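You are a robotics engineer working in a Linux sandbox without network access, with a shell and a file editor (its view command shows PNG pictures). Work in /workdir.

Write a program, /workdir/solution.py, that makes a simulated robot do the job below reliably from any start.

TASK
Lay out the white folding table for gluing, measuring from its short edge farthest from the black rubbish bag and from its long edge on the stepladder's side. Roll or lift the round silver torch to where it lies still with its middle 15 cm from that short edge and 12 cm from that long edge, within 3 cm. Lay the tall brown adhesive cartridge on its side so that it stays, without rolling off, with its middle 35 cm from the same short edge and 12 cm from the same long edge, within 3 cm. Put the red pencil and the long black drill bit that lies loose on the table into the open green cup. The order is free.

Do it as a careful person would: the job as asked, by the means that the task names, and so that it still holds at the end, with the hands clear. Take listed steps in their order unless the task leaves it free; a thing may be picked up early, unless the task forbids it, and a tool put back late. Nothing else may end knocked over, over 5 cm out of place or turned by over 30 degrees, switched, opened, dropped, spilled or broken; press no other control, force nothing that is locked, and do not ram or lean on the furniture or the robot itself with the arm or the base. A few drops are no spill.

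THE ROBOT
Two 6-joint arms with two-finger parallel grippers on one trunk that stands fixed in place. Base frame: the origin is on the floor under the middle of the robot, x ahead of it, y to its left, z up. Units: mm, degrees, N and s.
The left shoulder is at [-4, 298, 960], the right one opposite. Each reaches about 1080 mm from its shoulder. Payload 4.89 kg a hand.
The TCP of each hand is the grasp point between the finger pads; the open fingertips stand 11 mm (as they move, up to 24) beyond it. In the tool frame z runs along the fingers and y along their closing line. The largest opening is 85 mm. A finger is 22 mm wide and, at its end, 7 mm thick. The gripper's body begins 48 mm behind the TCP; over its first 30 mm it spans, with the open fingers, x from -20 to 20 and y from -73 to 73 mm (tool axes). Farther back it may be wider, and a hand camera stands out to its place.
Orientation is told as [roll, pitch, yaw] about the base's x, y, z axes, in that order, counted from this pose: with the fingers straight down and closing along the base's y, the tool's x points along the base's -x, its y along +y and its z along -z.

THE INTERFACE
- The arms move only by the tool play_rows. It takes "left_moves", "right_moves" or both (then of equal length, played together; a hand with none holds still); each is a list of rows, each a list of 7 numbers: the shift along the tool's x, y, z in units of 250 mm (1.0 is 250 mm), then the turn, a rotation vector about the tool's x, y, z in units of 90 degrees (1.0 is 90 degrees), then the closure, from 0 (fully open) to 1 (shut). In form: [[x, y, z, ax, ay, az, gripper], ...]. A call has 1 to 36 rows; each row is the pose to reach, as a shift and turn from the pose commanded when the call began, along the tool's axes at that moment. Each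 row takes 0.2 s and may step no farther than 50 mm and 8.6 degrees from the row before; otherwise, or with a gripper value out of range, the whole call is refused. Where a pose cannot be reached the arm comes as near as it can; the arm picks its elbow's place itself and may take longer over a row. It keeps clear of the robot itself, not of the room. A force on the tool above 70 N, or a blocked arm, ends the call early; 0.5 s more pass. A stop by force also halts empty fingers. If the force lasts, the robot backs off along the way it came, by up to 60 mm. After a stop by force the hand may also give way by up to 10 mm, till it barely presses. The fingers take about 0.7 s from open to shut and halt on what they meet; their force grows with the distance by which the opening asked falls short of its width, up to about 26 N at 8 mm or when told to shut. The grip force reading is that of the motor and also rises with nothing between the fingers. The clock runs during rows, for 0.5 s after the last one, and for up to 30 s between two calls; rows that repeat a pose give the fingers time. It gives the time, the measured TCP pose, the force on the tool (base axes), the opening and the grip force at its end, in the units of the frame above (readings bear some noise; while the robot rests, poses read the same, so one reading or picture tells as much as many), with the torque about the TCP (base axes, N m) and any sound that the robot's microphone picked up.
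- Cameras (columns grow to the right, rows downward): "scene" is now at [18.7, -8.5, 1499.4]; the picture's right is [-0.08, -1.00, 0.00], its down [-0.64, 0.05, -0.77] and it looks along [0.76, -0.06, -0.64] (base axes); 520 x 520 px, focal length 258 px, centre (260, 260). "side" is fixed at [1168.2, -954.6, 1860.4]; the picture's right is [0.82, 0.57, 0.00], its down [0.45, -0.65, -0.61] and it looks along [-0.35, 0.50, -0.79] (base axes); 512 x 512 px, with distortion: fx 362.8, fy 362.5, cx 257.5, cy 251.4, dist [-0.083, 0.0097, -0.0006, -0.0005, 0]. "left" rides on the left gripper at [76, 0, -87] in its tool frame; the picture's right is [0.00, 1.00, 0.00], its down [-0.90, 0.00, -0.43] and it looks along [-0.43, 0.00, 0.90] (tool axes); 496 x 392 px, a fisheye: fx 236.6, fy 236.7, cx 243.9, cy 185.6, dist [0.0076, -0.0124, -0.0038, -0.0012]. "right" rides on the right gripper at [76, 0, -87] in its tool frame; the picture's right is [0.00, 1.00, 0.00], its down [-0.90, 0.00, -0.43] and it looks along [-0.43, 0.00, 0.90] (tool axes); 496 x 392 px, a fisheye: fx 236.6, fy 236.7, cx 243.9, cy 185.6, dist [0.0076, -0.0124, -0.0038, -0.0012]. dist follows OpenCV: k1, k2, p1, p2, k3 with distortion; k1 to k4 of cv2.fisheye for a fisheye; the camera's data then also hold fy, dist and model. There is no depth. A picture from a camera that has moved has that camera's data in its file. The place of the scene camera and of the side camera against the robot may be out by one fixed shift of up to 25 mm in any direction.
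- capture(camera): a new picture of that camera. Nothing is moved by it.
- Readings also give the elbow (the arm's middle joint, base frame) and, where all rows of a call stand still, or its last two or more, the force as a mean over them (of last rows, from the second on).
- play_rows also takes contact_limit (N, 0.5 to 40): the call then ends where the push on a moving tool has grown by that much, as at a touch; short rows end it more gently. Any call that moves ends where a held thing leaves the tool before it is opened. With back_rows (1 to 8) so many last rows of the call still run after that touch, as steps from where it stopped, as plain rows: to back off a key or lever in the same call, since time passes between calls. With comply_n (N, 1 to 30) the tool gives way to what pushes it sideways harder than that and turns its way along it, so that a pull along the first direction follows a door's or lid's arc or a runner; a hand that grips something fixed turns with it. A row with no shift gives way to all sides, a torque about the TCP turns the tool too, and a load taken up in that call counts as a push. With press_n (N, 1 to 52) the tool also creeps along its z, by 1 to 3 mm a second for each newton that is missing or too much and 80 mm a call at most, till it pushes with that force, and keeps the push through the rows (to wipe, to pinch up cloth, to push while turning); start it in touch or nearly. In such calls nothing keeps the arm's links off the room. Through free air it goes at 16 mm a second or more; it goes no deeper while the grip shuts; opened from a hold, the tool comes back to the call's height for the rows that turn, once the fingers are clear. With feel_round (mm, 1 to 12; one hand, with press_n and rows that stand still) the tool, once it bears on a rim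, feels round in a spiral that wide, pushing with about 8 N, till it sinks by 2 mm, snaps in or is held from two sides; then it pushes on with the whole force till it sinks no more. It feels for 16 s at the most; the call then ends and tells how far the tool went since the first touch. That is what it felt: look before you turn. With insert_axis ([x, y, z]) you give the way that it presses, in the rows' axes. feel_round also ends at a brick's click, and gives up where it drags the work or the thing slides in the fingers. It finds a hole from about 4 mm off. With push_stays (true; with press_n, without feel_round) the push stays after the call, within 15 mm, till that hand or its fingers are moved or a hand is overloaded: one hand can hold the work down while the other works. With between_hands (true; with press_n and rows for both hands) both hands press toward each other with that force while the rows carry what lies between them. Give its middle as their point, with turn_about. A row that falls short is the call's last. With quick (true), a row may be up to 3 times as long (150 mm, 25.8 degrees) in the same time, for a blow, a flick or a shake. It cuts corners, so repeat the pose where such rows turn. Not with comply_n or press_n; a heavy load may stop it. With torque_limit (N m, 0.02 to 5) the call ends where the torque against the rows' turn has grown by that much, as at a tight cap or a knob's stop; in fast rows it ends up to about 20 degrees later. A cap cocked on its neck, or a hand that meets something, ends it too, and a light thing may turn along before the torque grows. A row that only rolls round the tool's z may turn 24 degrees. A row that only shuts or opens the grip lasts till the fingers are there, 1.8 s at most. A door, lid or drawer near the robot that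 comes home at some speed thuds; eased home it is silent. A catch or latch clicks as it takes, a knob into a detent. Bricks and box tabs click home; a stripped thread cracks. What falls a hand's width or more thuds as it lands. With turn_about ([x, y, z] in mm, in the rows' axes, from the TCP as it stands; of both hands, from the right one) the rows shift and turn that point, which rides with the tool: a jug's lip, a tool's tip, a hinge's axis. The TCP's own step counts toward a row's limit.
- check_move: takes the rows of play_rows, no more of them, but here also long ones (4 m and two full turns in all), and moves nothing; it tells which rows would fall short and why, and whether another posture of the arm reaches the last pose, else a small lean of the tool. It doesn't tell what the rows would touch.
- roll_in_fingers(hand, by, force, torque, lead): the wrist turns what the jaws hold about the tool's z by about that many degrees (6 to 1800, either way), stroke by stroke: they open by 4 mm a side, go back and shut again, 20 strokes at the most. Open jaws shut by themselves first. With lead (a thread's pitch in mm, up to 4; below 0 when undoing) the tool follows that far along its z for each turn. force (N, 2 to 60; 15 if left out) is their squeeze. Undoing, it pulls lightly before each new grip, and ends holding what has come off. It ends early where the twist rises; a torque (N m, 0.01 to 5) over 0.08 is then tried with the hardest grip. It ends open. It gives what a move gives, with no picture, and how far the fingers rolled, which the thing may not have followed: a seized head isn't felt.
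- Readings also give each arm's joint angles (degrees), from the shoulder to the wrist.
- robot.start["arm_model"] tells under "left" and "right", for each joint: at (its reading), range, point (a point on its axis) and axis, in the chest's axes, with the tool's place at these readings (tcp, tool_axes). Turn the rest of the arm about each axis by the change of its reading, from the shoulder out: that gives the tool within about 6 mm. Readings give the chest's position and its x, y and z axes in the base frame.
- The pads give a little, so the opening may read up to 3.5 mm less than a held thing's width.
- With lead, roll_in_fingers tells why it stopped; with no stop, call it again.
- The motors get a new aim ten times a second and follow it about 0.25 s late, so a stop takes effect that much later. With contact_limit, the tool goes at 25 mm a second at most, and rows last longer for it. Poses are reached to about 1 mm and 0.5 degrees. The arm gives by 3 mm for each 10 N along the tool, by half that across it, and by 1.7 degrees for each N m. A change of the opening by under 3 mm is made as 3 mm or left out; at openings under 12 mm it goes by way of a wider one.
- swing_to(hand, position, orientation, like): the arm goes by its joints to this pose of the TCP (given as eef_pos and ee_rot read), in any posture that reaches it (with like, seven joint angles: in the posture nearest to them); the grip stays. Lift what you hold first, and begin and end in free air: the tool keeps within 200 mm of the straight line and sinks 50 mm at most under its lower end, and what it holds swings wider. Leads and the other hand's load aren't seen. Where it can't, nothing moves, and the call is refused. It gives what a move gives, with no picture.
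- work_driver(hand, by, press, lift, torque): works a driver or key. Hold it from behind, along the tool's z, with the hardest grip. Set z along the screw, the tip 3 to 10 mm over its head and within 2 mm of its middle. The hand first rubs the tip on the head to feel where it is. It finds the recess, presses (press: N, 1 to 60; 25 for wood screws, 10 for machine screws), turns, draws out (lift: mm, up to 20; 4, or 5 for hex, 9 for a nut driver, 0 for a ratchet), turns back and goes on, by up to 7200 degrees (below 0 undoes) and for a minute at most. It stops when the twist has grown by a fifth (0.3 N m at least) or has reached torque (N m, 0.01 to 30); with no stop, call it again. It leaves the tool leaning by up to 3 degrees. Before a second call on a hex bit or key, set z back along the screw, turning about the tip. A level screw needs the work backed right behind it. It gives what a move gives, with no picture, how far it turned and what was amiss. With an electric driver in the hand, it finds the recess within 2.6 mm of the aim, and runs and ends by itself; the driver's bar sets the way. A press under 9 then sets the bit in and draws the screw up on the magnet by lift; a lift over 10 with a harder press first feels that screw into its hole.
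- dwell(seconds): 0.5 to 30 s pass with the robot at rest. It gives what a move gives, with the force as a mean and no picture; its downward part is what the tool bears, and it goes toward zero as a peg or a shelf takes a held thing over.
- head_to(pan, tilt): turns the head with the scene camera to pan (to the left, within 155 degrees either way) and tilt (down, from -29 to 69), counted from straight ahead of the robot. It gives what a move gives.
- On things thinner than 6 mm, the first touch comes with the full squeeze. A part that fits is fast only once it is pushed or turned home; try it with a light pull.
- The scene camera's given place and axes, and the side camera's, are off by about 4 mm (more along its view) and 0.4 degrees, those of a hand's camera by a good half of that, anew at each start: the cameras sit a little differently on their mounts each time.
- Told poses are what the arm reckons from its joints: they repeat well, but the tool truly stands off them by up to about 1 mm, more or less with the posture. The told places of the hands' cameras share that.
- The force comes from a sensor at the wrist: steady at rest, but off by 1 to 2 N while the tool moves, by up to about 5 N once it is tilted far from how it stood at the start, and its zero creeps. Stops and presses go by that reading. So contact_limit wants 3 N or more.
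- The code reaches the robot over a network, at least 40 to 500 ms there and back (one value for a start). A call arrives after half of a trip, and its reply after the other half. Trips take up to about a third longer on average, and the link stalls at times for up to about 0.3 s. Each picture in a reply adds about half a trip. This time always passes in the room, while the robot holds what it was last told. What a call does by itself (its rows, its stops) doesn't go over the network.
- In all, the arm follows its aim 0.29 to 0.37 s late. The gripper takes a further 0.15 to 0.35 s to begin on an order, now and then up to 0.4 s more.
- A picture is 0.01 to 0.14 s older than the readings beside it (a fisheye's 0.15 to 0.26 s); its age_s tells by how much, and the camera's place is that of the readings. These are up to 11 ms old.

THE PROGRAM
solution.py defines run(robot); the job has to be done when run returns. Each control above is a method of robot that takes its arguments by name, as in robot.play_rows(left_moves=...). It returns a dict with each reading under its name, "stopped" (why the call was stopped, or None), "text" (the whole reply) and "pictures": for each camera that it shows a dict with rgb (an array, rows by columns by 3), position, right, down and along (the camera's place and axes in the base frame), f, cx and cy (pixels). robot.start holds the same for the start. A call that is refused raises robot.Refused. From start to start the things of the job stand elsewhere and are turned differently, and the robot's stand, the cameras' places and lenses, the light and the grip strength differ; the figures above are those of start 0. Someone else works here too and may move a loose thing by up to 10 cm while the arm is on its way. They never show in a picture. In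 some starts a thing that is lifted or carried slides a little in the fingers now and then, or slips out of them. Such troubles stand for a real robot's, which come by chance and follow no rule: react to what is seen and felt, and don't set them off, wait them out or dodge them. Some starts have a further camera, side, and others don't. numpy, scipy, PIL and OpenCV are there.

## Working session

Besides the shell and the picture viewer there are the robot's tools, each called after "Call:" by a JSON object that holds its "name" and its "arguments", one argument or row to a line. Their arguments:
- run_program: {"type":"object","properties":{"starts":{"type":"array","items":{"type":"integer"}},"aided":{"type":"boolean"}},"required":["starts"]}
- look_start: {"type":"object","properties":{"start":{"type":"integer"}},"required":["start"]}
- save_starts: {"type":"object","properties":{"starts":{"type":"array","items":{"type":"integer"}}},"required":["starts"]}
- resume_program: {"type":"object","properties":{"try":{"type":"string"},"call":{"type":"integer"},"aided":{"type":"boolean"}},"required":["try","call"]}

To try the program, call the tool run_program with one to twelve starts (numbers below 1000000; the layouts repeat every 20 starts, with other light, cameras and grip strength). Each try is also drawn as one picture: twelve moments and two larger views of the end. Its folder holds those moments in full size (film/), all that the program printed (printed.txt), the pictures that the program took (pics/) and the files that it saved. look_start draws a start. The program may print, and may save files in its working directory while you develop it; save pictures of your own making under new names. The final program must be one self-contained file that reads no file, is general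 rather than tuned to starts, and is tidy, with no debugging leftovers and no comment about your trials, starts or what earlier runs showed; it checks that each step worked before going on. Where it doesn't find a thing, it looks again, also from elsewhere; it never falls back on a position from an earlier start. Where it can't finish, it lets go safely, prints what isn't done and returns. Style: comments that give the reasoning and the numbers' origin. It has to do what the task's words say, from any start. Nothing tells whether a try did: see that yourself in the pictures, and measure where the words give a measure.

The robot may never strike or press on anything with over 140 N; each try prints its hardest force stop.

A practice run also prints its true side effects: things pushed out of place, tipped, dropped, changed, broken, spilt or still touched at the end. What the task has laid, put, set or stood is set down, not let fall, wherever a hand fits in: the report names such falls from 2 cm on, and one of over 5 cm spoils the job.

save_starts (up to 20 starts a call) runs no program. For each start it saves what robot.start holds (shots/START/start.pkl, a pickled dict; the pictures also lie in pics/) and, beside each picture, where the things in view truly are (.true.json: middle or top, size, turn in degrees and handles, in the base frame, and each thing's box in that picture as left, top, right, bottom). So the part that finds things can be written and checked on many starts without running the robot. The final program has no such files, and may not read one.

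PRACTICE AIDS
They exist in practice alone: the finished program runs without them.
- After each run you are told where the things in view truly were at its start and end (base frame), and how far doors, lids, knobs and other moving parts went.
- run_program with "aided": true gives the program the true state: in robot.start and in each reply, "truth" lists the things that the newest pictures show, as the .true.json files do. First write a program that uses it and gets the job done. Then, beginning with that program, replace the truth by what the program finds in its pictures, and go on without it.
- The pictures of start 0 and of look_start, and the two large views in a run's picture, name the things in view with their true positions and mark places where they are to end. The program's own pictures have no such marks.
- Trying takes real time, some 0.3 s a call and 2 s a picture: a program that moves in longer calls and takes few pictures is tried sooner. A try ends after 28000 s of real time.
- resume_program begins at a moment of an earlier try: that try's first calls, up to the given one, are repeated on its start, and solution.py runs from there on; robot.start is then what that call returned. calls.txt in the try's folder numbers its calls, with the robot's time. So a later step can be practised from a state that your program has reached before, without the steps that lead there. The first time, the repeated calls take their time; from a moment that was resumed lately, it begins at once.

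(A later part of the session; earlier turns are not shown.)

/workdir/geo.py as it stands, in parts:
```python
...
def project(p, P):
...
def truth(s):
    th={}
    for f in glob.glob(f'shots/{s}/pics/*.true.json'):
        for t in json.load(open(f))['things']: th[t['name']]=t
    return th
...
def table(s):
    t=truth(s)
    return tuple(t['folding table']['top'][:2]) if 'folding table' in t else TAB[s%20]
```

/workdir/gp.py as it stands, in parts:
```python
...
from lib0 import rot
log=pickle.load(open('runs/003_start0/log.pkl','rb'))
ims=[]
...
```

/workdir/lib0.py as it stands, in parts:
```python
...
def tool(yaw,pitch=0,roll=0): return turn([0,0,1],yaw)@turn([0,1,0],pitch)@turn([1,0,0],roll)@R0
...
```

View /workdir/v/a.png

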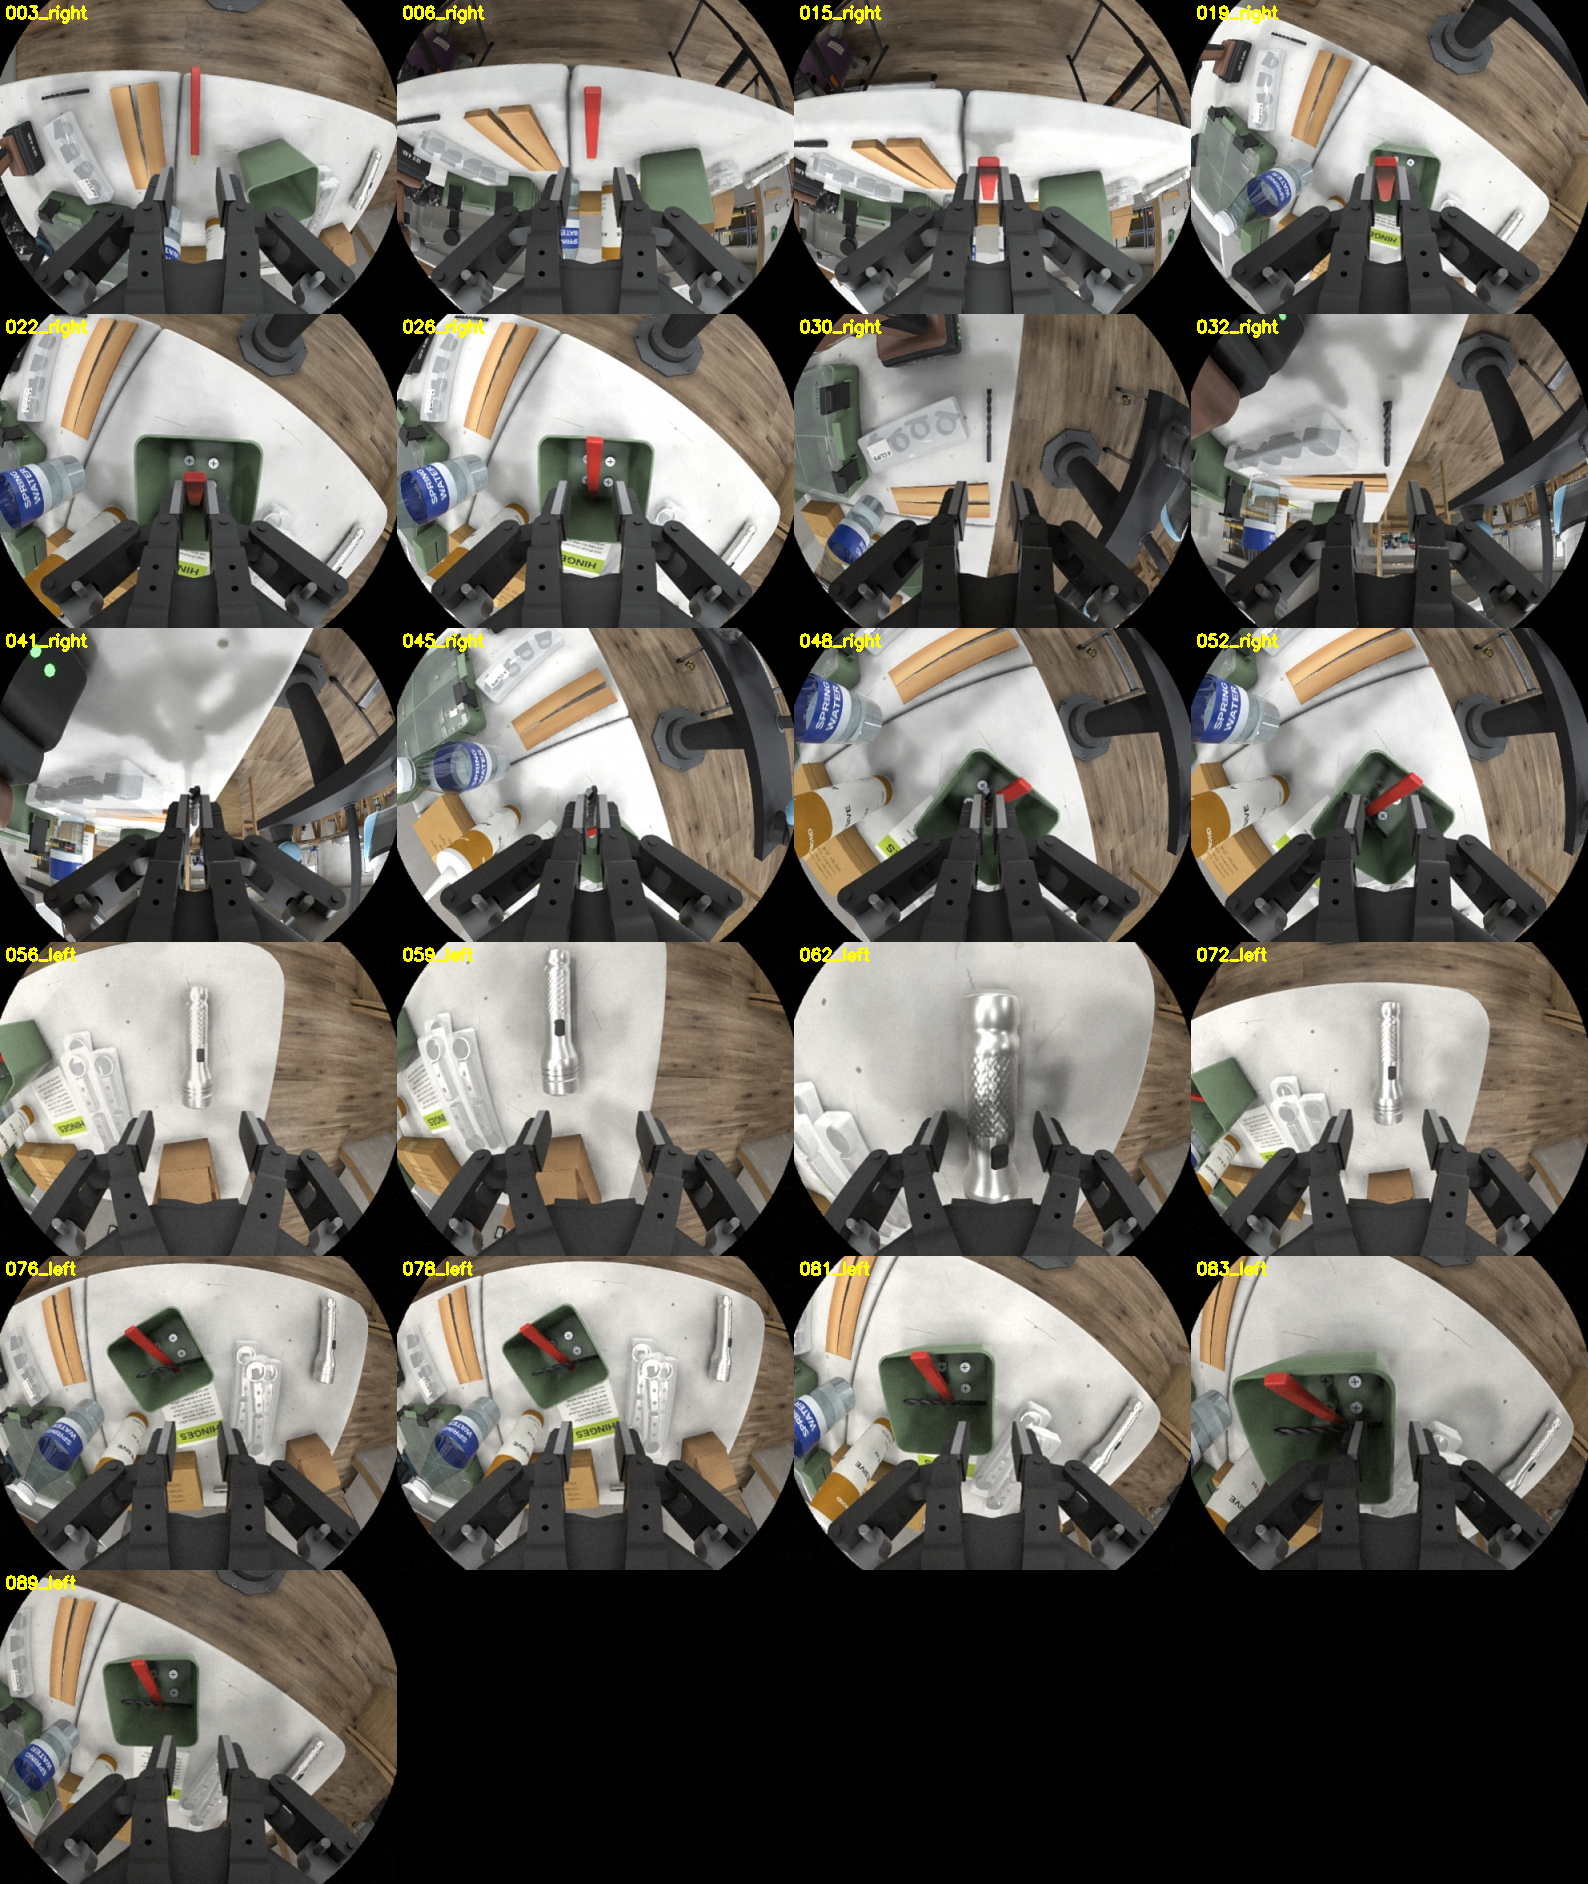

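```bash
cd /workdir; cat > gp2.py <<'E'
from geo import *
def plane(p,o,ex,ez,ar,zr,res,step=10):
    a=np.arange(*ar,res); z=np.arange(zr[1],zr[0],-res)
    Z,A=np.meshgrid(z,a,indexing='ij')
    P=np.array(o)+A[...,None]*np.array(ex)+Z[...,None]*np.array(ez)
    uv=project(p,P).astype(np.float32)
    im=cv2.remap(p['rgb'],uv[...,0],uv[...,1],cv2.INTER_CUBIC)[:,:,::-1].copy()
    for v in range(int(np.ceil(ar[0]/20))*20,ar[1],20):
        x=int((v-ar[0])/res); cv2.putText(im,str(v),(x-8,12),0,.35,(0,0,255))
    for w in range(int(np.ceil(zr[0]/step))*step,zr[1],step):
        y=int((zr[1]-w)/res)
        if w%20==0: cv2.putText(im,str(w),(0,y+4),0,.35,(0,0,255))
        for v in range(int(np.ceil(ar[0]/step))*step,ar[1],step): cv2.circle(im,(int((v-ar[0])/res),y),1,(255,0,255),-1)
    return im
def pic(run,name):
    p=json.load(open(f'{run}/pics/{name}.json')); p['rgb']=cv2.imread(f'{run}/pics/{name}.png')[:,:,::-1].copy(); return p
if __name__=='__main__':
    r3,r4='runs/003_start0','runs/004_start0'
    a=plane(pic(r3,'019_left'),(895,-105,880),(0.866,0.5,0),(0,0,1),(-50,50),(-10,300),0.4)
    b=plane(pic(r4,'056_left'),(766,287,899),(0,-1,0),(1,0,0),(-50,50),(-155,155),0.4)
    y=np.radians(24); u=np.array([np.cos(y),np.sin(y),0]); v=np.array([np.sin(y),-np.cos(y),0])
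    c=plane(pic(r4,'003_right'),(742,-33,880),v,u,(-80,80),(-80,75),0.4)
    d=plane(pic(r4,'003_right'),(742,-33,990),v,u,(-80,80),(-80,75),0.4)
    e=plane(pic(r4,'003_right'),(654,-168,887),(0.07,-1,0),(1,0.07,0),(-30,30),(-155,155),0.4)
    f=plane(pic(r3,'044_left'),(659,177,904),(-1,0,0),(0,-1,0),(-50,50),(-155,155),0.4)
    g=plane(pic(r4,'030_right'),(625,-410,884),(1,0.07,0),(-0.07,1,0),(-30,30),(-155,155),0.4)
    cd=np.vstack([c,d])[:775]
    cv2.imwrite('v/a.png',np.hstack([a,b,cd,e,f,g]))
E
python3 gp2.py
```

```text
(no output)
```

View /workdir/v/a.png

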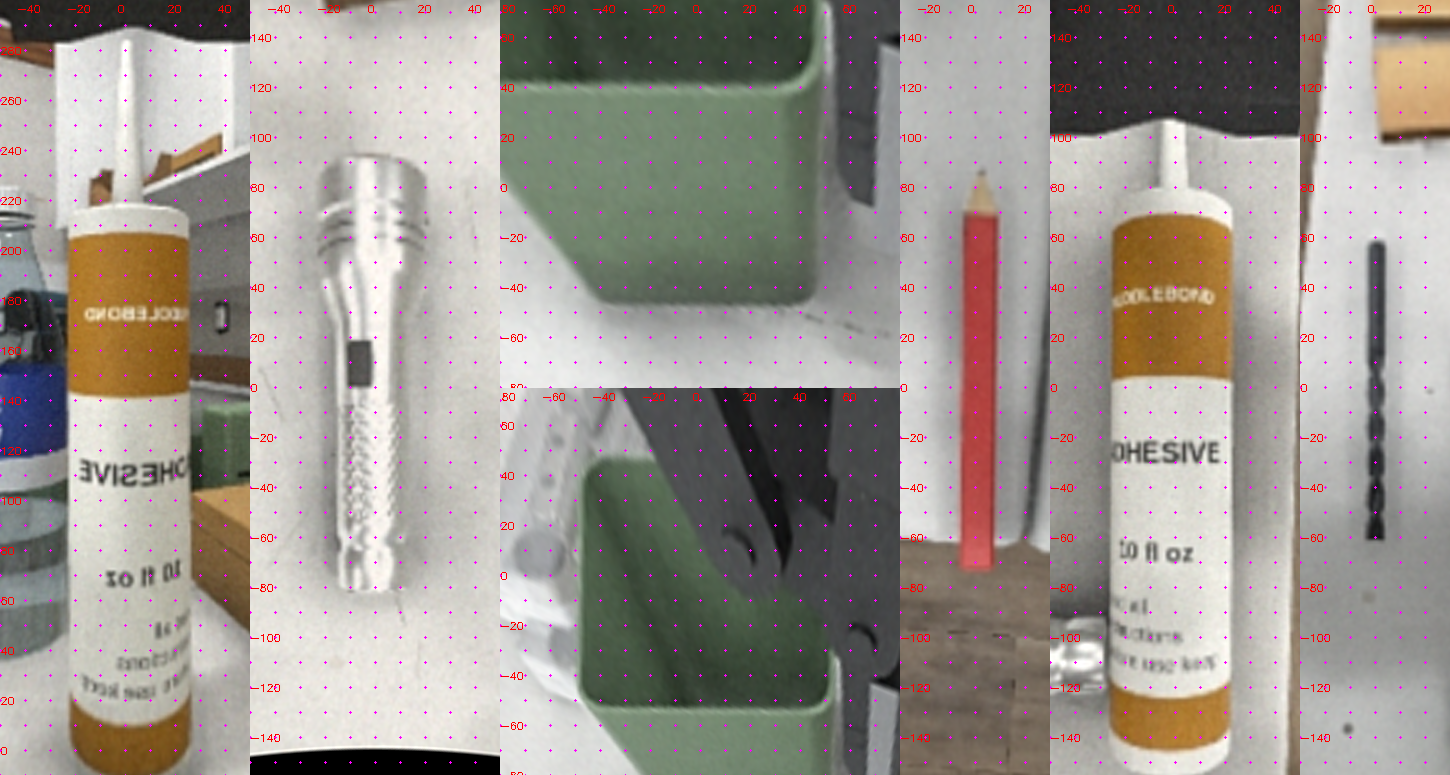

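```bash
cd /workdir; cat > feas.py <<'E'
from geo import *
def sdf_box(P,c,yaw,hx,hy,r):
    a=np.radians(yaw); d=P-np.array(c); x=np.abs(d[...,0]*np.cos(a)+d[...,1]*np.sin(a))-hx+r; y=np.abs(-d[...,0]*np.sin(a)+d[...,1]*np.cos(a))-hy+r
    return np.hypot(np.maximum(x,0),np.maximum(y,0))+np.minimum(np.maximum(x,y),0)-r
s_=np.r_[np.arange(0,220,10),219,235,250,270,285]-142.5; rad=np.where(s_<78,24,6)
D=np.array([(a,b) for a in range(-24,25,4) for b in range(-24,25,4)],float)
TH=np.radians(np.arange(0,360,5)); A=np.stack([np.cos(TH),np.sin(TH)],-1)
P=np.array([-180,263])+D[:,None,None]+A[None,:,None]*s_[None,None,:,None]
st=np.minimum.reduce([sdf_box(P,(-54,302),1,105,21,4),sdf_box(P,(-24,350),3,105,21,4),sdf_box(P,(-180,463),0,84,22,2)])
st=(st-rad).min(-1)
for s in range(20):
    t=truth(s); T=np.array(table(s)); c=np.array(t['green parts cup']['centre'][:2])-T; y=t['green parts cup']['yaw']
    out=[]
    for lim,err in ((0,16),(0,22),(20,16),(30,16),(38,16),(38,22)):
        best=(-99,)
        for dx in range(-lim,lim+1,4):
            for dy in range(-lim,lim+1,4):
                if np.hypot(dx,dy)>lim or c[0]+dx<min(c[0],-300+52): continue
                cl=np.minimum(st,(sdf_box(P,c+[dx,dy],y,47,47,10)-rad).min(-1)); cl[np.linalg.norm(D,axis=1)>err]=-99
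                i=np.unravel_index(cl.argmax(),cl.shape)
                if cl[i]>best[0]: best=(cl[i],np.degrees(TH[i[1]]))
        out.append('%5.1f@%3d'%best)
    print(s,(c[0]+300,613-c[1]),y,' | '.join(out))
E
python3 feas.py | sed 's/np.float64//g'
```

```text
0 ((148.0), (446.0)) -156.0   1.8@355 |   2.2@  5 |  10.6@355 |  12.9@165 |  14.9@340 |  17.5@170
1 ((135.0), (463.0)) 92.0  12.3@170 |  15.1@175 |  15.8@155 |  16.8@330 |  17.7@320 |  22.7@335
2 ((52.0), (460.0)) 5.0  19.0@310 |  23.1@325 |  19.0@310 |  19.0@310 |  19.0@310 |  25.5@305
3 ((141.0), (412.0)) 180.0  -9.0@  0 |  -9.0@180 |   0.4@180 |   4.4@180 |   8.3@180 |   8.3@180
4 ((59.0), (370.0)) -89.0  -5.7@275 |  -5.7@275 |  -2.3@290 |   0.4@300 |   2.5@125 |   2.5@125
5 ((95.0), (427.0)) 86.0   1.0@350 |   1.0@350 |  10.6@355 |  14.9@340 |  16.8@330 |  19.0@340
6 ((64.0), (388.0)) -166.0  -3.0@285 |  -3.0@285 |   5.4@115 |   6.9@300 |   9.1@305 |   9.1@305
7 ((165.0), (420.0)) -145.0  -8.1@ 70 |  -1.5@250 |   2.8@ 80 |   8.1@265 |   9.7@270 |  13.7@270
8 ((74.0), (446.0)) 101.0  11.2@330 |  11.2@330 |  18.5@135 |  19.0@310 |  19.0@310 |  25.1@130
9 ((138.0), (440.0)) -141.0  -1.9@175 |  -1.9@175 |   8.2@  0 |  11.8@170 |  14.9@340 |  15.7@170
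10 ((109.0), (418.0)) 78.0  -3.1@165 |  -3.0@165 |   6.4@350 |  10.8@165 |  13.8@160 |  15.0@345
11 ((159.0), (441.0)) -113.0   0.4@350 |   4.8@260 |  10.6@355 |  13.8@340 |  15.8@155 |  18.3@345
12 ((64.0), (446.0)) 74.0  16.8@330 |  17.7@335 |  19.0@310 |  19.0@310 |  19.0@310 |  25.1@130
13 ((133.0), (440.0)) 172.0   5.1@350 |   5.2@170 |  12.3@165 |  14.9@340 |  15.8@155 |  19.7@345
14 ((125.0), (441.0)) -176.0   4.4@180 |   4.4@355 |  12.3@170 |  14.9@340 |  15.8@155 |  19.7@345
15 ((113.0), (433.0)) -72.0  -2.3@355 |  -2.3@355 |   7.5@170 |  11.9@345 |  14.9@340 |  15.8@345
16 ((111.0), (464.0)) -24.0  15.8@155 |  18.0@160 |  18.2@320 |  19.0@310 |  19.0@310 |  24.6@310
17 ((52.0), (475.0)) 93.0  19.0@310 |  25.1@130 |  19.0@310 |  19.0@310 |  19.0@310 |  25.5@119
18 ((47.0), (460.0)) -89.0  19.0@310 |  24.3@140 |  19.0@310 |  19.0@310 |  19.0@310 |  25.5@119
19 ((102.0), (473.0)) -100.0  16.8@330 |  21.5@160 |  18.5@135 |  19.0@310 |  19.0@310 |  24.9@310
```

```bash
mkdir -p /workdir/src; cd /workdir; cat > src/a_head.py <<'E'
"""Lay out the folding table for gluing.

The hand cameras survey the table: its edges, the five things of the job and a height map of
everything else. Then each thing is gripped, carried and set down along a path that is checked
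against that picture of the table, with a new look before every grip and after every release.
All lengths are in mm, angles in degrees, forces in N; poses are 4 x 4 matrices in the base frame.
"""
import itertools

import cv2
import numpy as np
from scipy import ndimage
from scipy.spatial.transform import Rotation

# The table, as measured: height of its top over the floor, width and length.
TOP, TABLE_WIDTH, TABLE_LENGTH = 880.0, 600.0, 1226.0
# Goals from the task: (from the long edge, from the short edge), each good within 30 mm.
GOALS = {"torch": (120.0, 150.0), "cartridge": (120.0, 350.0)}
GOAL_AIM = 16.0      # how far off the goal a thing may be planned, to find room for it
GOAL_CHECK = 24.0    # how far off it may be seen at the end: the rest of the 30 mm is for the camera
CUP_SHIFT, CUP_TURN = 40.0, 20.0   # the cup may end 50 mm and 30 degrees off; the rest is margin
X, Y, Z = np.eye(3)


class Setback(Exception):
    """A step did not go as planned; the table is looked at again and the step tried anew."""


# ---------------------------------------------------------------------------------- geometry

def unit(v):
    return v / np.maximum(np.linalg.norm(v, axis=-1, keepdims=True), 1e-9)


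def shift(by):
    """Pose(s) that only shift."""
    by = np.asarray(by, float)
    out = np.tile(np.eye(4), by.shape[:-1] + (1, 1))
    out[..., :3, 3] = by
    return out


def turn(axis, degrees):
    """Pose(s) that only turn about one axis through the origin."""
    angle = np.radians(np.asarray(degrees, float))[..., None, None]
    k = np.zeros((4, 4))
    k[:3, :3] = np.cross(np.eye(3), axis)
    return np.eye(4) + np.sin(angle) * k + (1 - np.cos(angle)) * (k @ k)


def apply(poses, points):
    """Points (n, 3) carried along by pose(s): (..., n, 3)."""
    return points @ np.swapaxes(poses[..., :3, :3], -1, -2) + poses[..., None, :3, 3]


def upright(x, y, z, yaw):
    """Pose(s) at a place, turned about the vertical only."""
    x, y, z, yaw = np.broadcast_arrays(x, y, z, yaw)
    return shift(np.stack([x, y, z], -1)) @ turn(Z, yaw)


def yaw_of(poses):
    return np.degrees(np.arctan2(poses[..., 1, 0], poses[..., 0, 0]))


def wrap(degrees, period=360.0):
    return (degrees + period / 2) % period - period / 2


def grid(*axes):
    """Every combination of the given values, one flat array for each axis."""
    return [a.ravel() for a in np.meshgrid(*axes, indexing="ij")]


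def gap(a, b):
    """Distance and angle between two poses."""
    angle = Rotation.from_matrix(a[:3, :3].T @ b[:3, :3]).magnitude()
    return np.linalg.norm(a[:3, 3] - b[:3, 3]), np.degrees(angle)


def chain(a, b, count, radius):
    """Balls (x, y, z, radius) along a line. Hands and held things are checked as such balls."""
    return np.c_[np.linspace(a, b, count), np.full(count, radius)]


def carry_balls(poses, balls):
    centres = apply(poses, balls[:, :3])
    return np.concatenate([centres, np.broadcast_to(balls[:, 3:], centres.shape[:-1] + (1,))], -1)


DOWN = turn(Y, 180.0)   # the tool's axes with the fingers straight down, as the interface gives them

E
cat > src/b_things.py <<'E'
# ---------------------------------------------------------------------------------- the things

class Rod:
    """A long round thing. Its frame has the origin at its middle and x along it."""

    def __init__(self, name, parts, rest, thickness):
        self.name = name
        self.parts = parts           # cylinders (from, to, radius) along x
        self.rest = rest             # height of its axis as it lies on the table
        self.thickness = thickness   # what the fingers close on
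        self.ends = parts[0][0], parts[-1][1]
        self.pose = None             # None while it is not known where it is
        self.balls = np.concatenate([
            chain(X * (a + r / 2), X * (b - r / 2), int((b - a) / max(r * 0.7, 8)) + 1, r)
            for a, b, r in parts])

    def distance(self, points, pose=None):
        pose = self.pose if pose is None else pose
        offset = points - pose[:3, 3]
        along = offset @ pose[:3, 0]
        off = np.sqrt(np.maximum(np.einsum("...i,...i", offset, offset) - along ** 2, 0))
        return np.minimum.reduce([
            corner_distance(off - r, np.abs(along - (a + b) / 2) - (b - a) / 2) for a, b, r in self.parts])

    @property
    def standing(self):
        return self.pose[2, 0] > 0.9


class Cup:
    """The open square cup. Its frame has the origin under its middle, on the table."""
    name = "cup"
    height, foot, rim, corner, thickness, floor = 110.0, 45.0, 52.5, 10.0, 3.0, 4.0   # as measured

    def __init__(self):
        self.pose = None
        self.balls = np.concatenate([
            np.c_[self.outline(z, 5)[0] - 6 * self.outline(z, 5)[1], np.full(24, 6.0)]
            for z in (6, 25, 45, 75, 104)])

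    def half_width(self, z):
        return self.foot + (self.rim - self.foot) * np.clip(z / self.height, 0, 1)

    def outline(self, z, per_side):
        """Points round the wall's outside at a height, and the outward direction at each."""
        half = self.half_width(z)
        flat, bulge = half - self.corner, half - self.corner * (1 - np.sqrt(0.5))
        points = np.array([(half, t, z) for t in np.linspace(-flat, flat, per_side)] + [(bulge, bulge, z)])
        normals = np.array([X] * per_side + [unit(X + Y)])
        sides = turn(Z, [0, 90, 180, 270])
        return apply(sides, points).reshape(-1, 3), apply(sides, normals).reshape(-1, 3)

    def outside(self, local):
        """How far points of the cup's frame lie outside its wall, seen from above."""
        flat = self.half_width(local[..., 2]) - self.corner
        return corner_distance(np.abs(local[..., 0]) - flat, np.abs(local[..., 1]) - flat) - self.corner

    def distance(self, points, pose=None):
        pose = self.pose if pose is None else pose
        local = (points - pose[:3, 3]) @ pose[:3, :3]
        wall = np.abs(self.outside(local) + self.thickness / 2) - self.thickness / 2
        return corner_distance(wall, local[..., 2] - self.height)


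def corner_distance(a, b):
    """Signed distance to a shape, from the signed distances to two of its faces at right angles."""
    return np.hypot(np.maximum(a, 0), np.maximum(b, 0)) + np.minimum(np.maximum(a, b), 0)


def make_things():
    """The five things, with sizes measured from close pictures. x points to head, nozzle or point."""
    return {thing.name: thing for thing in (
        Rod("torch", [(-83.5, 35, 15), (35, 55, 19), (55, 83.5, 22)], rest=19.0, thickness=29.5),
        Rod("cartridge", [(-142.5, 77, 24), (77, 142.5, 6)], rest=23.5, thickness=46.5),
        Rod("pencil", [(-72.5, 72.5, 7), (72.5, 88, 4)], rest=3.5, thickness=14.0),
        Rod("bit", [(-60, 60, 4)], rest=4.0, thickness=8.0),
        Cup())}


E
cat > src/c_arm.py <<'E'
# ---------------------------------------------------------------------------------- the arms

def knuckle(opening):
    """(y, z) in the tool frame of the joint that carries a pad: it rides on a 57.5 mm link."""
    y = opening / 2 + 7.5
    return y, np.sqrt(57.5 ** 2 - (y - 13.2) ** 2) - 77.5


def fingertip(opening):
    """How far the fingertips stand beyond the TCP: 11 mm when open, 24 mm when shut."""
    return knuckle(opening)[1] + 44.5


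def hand_balls(opening):
    """The hand in its tool frame, as measured from pictures of one hand taken by the other."""
    y, z = knuckle(opening)
    lever = (57 + opening * 0.07, -63 - opening * 0.28)   # outer joint of the linkage
    finger = np.concatenate(
        [chain((x, y - 3.5, z + 40), (x, y - 3.5, z + 13), 4, 4.5) for x in (-7, 0, 7)]
        + [chain((x, y + 2, z + 4), (x, y + 17, z - 6), 2, 8) for x in (-6, 6)]
        + [chain((x, y + 18, z - 15), (x, *lever), 4, 8) for x in (-6, 6)]
        + [chain((x, y, z), (x, 18, -70), 4, 7) for x in (-13, 13)]
        + [chain((0, 14, -76), (0, 32, -82), 2, 18)])
    body = [chain((0, 0, -118), (0, 0, -268), 7, 40),     # gripper's body and wrist
            chain((-42, 0, -92), (-42, 0, -104), 2, 20),  # box on the back
            chain((45, 0, -117), (60, 0, -109), 2, 11),   # camera's strut
            chain((80, -9, -94), (80, 9, -94), 2, 19)]    # camera
    return np.concatenate([finger, finger * (1, -1, 1, 1)] + body)


def signed_angle(axis, a, b):
    """The turn about an axis that takes direction a to direction b."""
    across = np.sum(a * b, -1) - (a @ axis) * (b @ axis)
    return np.degrees(np.arctan2(np.cross(a, b) @ axis, across))


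class Arm:
    """One arm: its kinematics from the start's arm model, and its moves."""

    def __init__(self, robot, side):
        self.robot, self.side = robot, side
        model = robot.start["arm_model"][side]
        chest = shift(robot.start["chest position"])
        chest[:3, :3] = np.transpose(robot.start["chest axes"])
        real = [i for i, (low, high) in enumerate(model["range"]) if high > low]
        self.zero, self.limits = np.array(model["at"])[real], np.array(model["range"])[real]
        self.points = apply(chest, np.array(model["point"])[real])
        self.axes = unit(np.array(model["axis"])[real] @ chest[:3, :3].T)
        self.tool = shift(model["tcp"])
        self.tool[:3, :3] = Rotation.from_matrix(np.transpose(model["tool_axes"])).as_matrix()
        self.tool = chest @ self.tool
        # Where the last two joints' axes meet.
        self.wrist = self.points[5] + self.axes[5] * ((self.points[4] - self.points[5]) @ self.axes[5])
        # Forearm and wrist housings; each housing reaches on by a good half past its joint.
        elbow, first, second = self.points[2:5]
        self.links = {2: chain(elbow, first, 10, 52),
                      3: chain(first + 0.2 * (first - second), second, 5, 45),
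                      4: chain(second + 0.25 * (second - self.wrist), self.wrist, 4, 43)}
        self.asked = 85.0   # the opening last asked for
        self.read(robot.start)

    def read(self, reply):
        self.pose = shift(reply[self.side + "_eef_pos"])
        self.pose[:3, :3] = Rotation.from_euler("xyz", reply[self.side + "_ee_rot"], degrees=True).as_matrix()
        self.pose = self.pose @ DOWN
        self.opening = reply[self.side + "_opening"]

    def joint(self, i, change):
        return shift(self.points[i]) @ turn(self.axes[i], change) @ shift(-self.points[i])

    def link_poses(self, angles):
        return list(itertools.accumulate(
            (self.joint(i, angles[..., i] - self.zero[i]) for i in range(6)), np.matmul))

    def solve(self, poses):
        """Joint angles for tool poses (n, 4, 4) in the start's posture, and which are well in reach.

        Joints 2 to 4 are parallel, so the angles follow one by one; each is taken out of the
        remaining motion as soon as it is known.
        """
        axes, points = self.axes, self.points
        motion = poses @ np.linalg.inv(self.tool)
        changes = []

        def take(i, change):
            changes.append(change)
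            return self.joint(i, -change) @ motion

        def flat(v, axis):
            return v - (v @ axis)[..., None] * axis

        def moved(point):
            return apply(motion, point[None])[:, 0]

        # The wrist always keeps the same distance from the plane in which the arm folds.
        out, out_0 = flat(moved(self.wrist) - points[0], axes[0]), flat(self.wrist - points[0], axes[0])
        sine = np.clip((out_0 @ axes[1]) / np.linalg.norm(out, axis=-1), -1, 1)[:, None]
        hand = np.sign(np.cross(axes[0], out_0) @ axes[1])
        normal = sine * unit(out) + hand * np.sqrt(1 - sine ** 2) * np.cross(axes[0], unit(out))
        motion = take(0, signed_angle(axes[0], axes[1], normal))
        # The fifth axis is square to both that plane's normal and the tool, which fixes the forearm's end.
        fifth = unit(np.cross(axes[1], motion[:, :3, :3] @ axes[5]))
        fifth *= np.sign(np.cross(axes[1], axes[5]) @ axes[4])
        end = moved(self.wrist) - fifth * ((self.wrist - points[4]) @ axes[4])
        upper, fore = flat(points[2] - points[1], axes[1]), flat(points[4] - points[2], axes[1])
        span = flat(end - points[1], axes[1])
        cosine = (np.sum(span ** 2, -1) - upper @ upper - fore @ fore) / (2 * np.sqrt((upper @ upper) * (fore @ fore)))
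        bend = np.degrees(np.arccos(np.clip(cosine, -1, 1))) - signed_angle(axes[2], upper, fore)
        swing = signed_angle(axes[1], upper + apply(turn(axes[2], bend), fore[None])[:, 0], span)
        motion = take(1, swing)
        motion = take(2, bend)
        fifth = np.einsum("nij,nj->ni", turn(axes[1], -swing - bend)[:, :3, :3], fifth)
        motion = take(3, signed_angle(axes[3], axes[4], fifth))
        motion = take(4, signed_angle(axes[4], axes[5], motion[:, :3, :3] @ axes[5]))
        take(5, signed_angle(axes[5], self.tool[:3, 0], motion[:, :3, :3] @ self.tool[:3, 0]))
        middle = self.limits.mean(1)
        angles = middle + wrap(self.zero + np.stack(changes, -1) - middle)
        # Keep 4 degrees off the stops, and off the straight elbow and wrist, where joints would race.
        good = np.all((angles > self.limits[:, 0] + 4) & (angles < self.limits[:, 1] - 4), -1)
        return angles, good & (angles[:, 2] > 14) & (np.abs(angles[:, 4] - 90) < 70)

    def balls(self, poses, angles, opening):
        """Hand and arm at each pose: (n, balls, 4)."""
        links = self.link_poses(angles)
        return np.concatenate([carry_balls(poses, hand_balls(opening))]
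                              + [carry_balls(links[i], balls) for i, balls in self.links.items()], -2)

    def play(self, poses, **options):
        """Runs through the poses, one row each. Returns whether it was stopped on the way."""
        poses = list(poses)
        while poses:
            rows = []
            for pose in poses[:36]:
                step = np.linalg.inv(self.pose) @ pose
                spin = Rotation.from_matrix(step[:3, :3]).as_rotvec(degrees=True)
                if rows and np.linalg.norm(spin) > 160:   # a rotation vector flips at 180 degrees
                    break
                rows.append([*(step[:3, 3] / 250).tolist(), *(spin / 90).tolist(), 1 - self.asked / 85])
            poses = poses[len(rows):]
            reply = self.robot.play_rows(**{self.side + "_moves": rows}, **options)
            self.read(reply)
            if reply["stopped"]:
                return True
            if np.linalg.norm(self.pose[:3, 3] - pose[:3, 3]) > 60:
                return True
        return False

    def line(self, goal, step, **options):
        """Goes straight to a pose nearby, `step` mm a row. Returns whether it was stopped."""
        distance, angle = gap(self.pose, goal)
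        shares = np.linspace(0, 1, int(max(distance / step, angle / 5)) + 2)[1:, None]
        spin = Rotation.from_matrix(self.pose[:3, :3].T @ goal[:3, :3]).as_rotvec()
        poses = shift(self.pose[:3, 3] + shares * (goal[:3, 3] - self.pose[:3, 3]))
        poses[:, :3, :3] = self.pose[:3, :3] @ Rotation.from_rotvec(shares * spin).as_matrix()
        return self.play(poses, **options)

    def grip(self, opening):
        self.asked = float(opening)
        self.play([self.pose] * 3)


E
cat src/a_head.py src/b_things.py src/c_arm.py > t.py; cat >> t.py <<'E'
import pickle
class R: pass
for s in (0,11):
  r=R(); r.start=pickle.load(open(f'shots/{s}/start.pkl','rb'))
  for side in ('left','right'):
    a=Arm(r,side)
    rng=np.random.default_rng(0)
    q=rng.uniform([-40,-20,20,30,25,-170],[40,60,120,200,155,170],(1000,6))
    P=a.link_poses(q)[-1]@a.tool
    q2,ok=a.solve(P)
    e=np.abs(q-q2).max(1); print(side,ok.mean(),np.percentile(e,[50,90,99]),a.solve(a.pose[None])[0].round(1),r.start[side+'_joint angles'])
if 1:
  r.start=pickle.load(open(f'shots/0/start.pkl','rb')); a=Arm(r,'left')
  print(a.solve((upright(895,-105,1160,-60)@turn(Y,-60)@DOWN)[None]), [15.7, 53.2, 0.0, 38.6, 143.1, 52.8, -26.0])
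  print(len(hand_balls(30)),fingertip(85),fingertip(0),[len(t.balls) for t in make_things().values()])
E
python3 t.py
```

```text
left 0.993 [1.47845135e-03 2.28464839e-03 3.19691389e+01] [[27.4 -5.2 71.8 66.8 90.  27.4]] [27.4, -5.1, 0.0, 71.8, 66.7, 90.0, 27.4]
right 0.993 [5.01832888e-03 1.36442788e-02 3.20119198e+01] [[ 1.8 -6.6 84.3 77.7 89.9  1.8]] [1.8, -6.5, 0.0, 84.3, 77.7, 89.9, 1.8]
left 0.993 [5.30801893e-03 9.61366988e-03 3.20412561e+01] [[-56.2 -18.   86.8  68.8  90.  -56.2]] [-56.2, -18.1, 0.0, 86.9, 68.9, 90.0, -56.2]
right 0.993 [3.89506667e-03 1.04706052e-02 3.20091016e+01] [[ 3.2 -4.9 80.2 75.4 90.1  3.3]] [3.2, -4.8, 0.0, 80.2, 75.4, 90.1, 3.2]
(array([[ 15.6129107 ,  53.28262865,  38.32264105, 142.68023836,
         52.7225519 , -26.06800754]]), array([ True])) [15.7, 53.2, 0.0, 38.6, 143.1, 52.8, -26.0]
81 11.181557238286658 24.216780755299403 [16, 23, 21, 16, 120]
```

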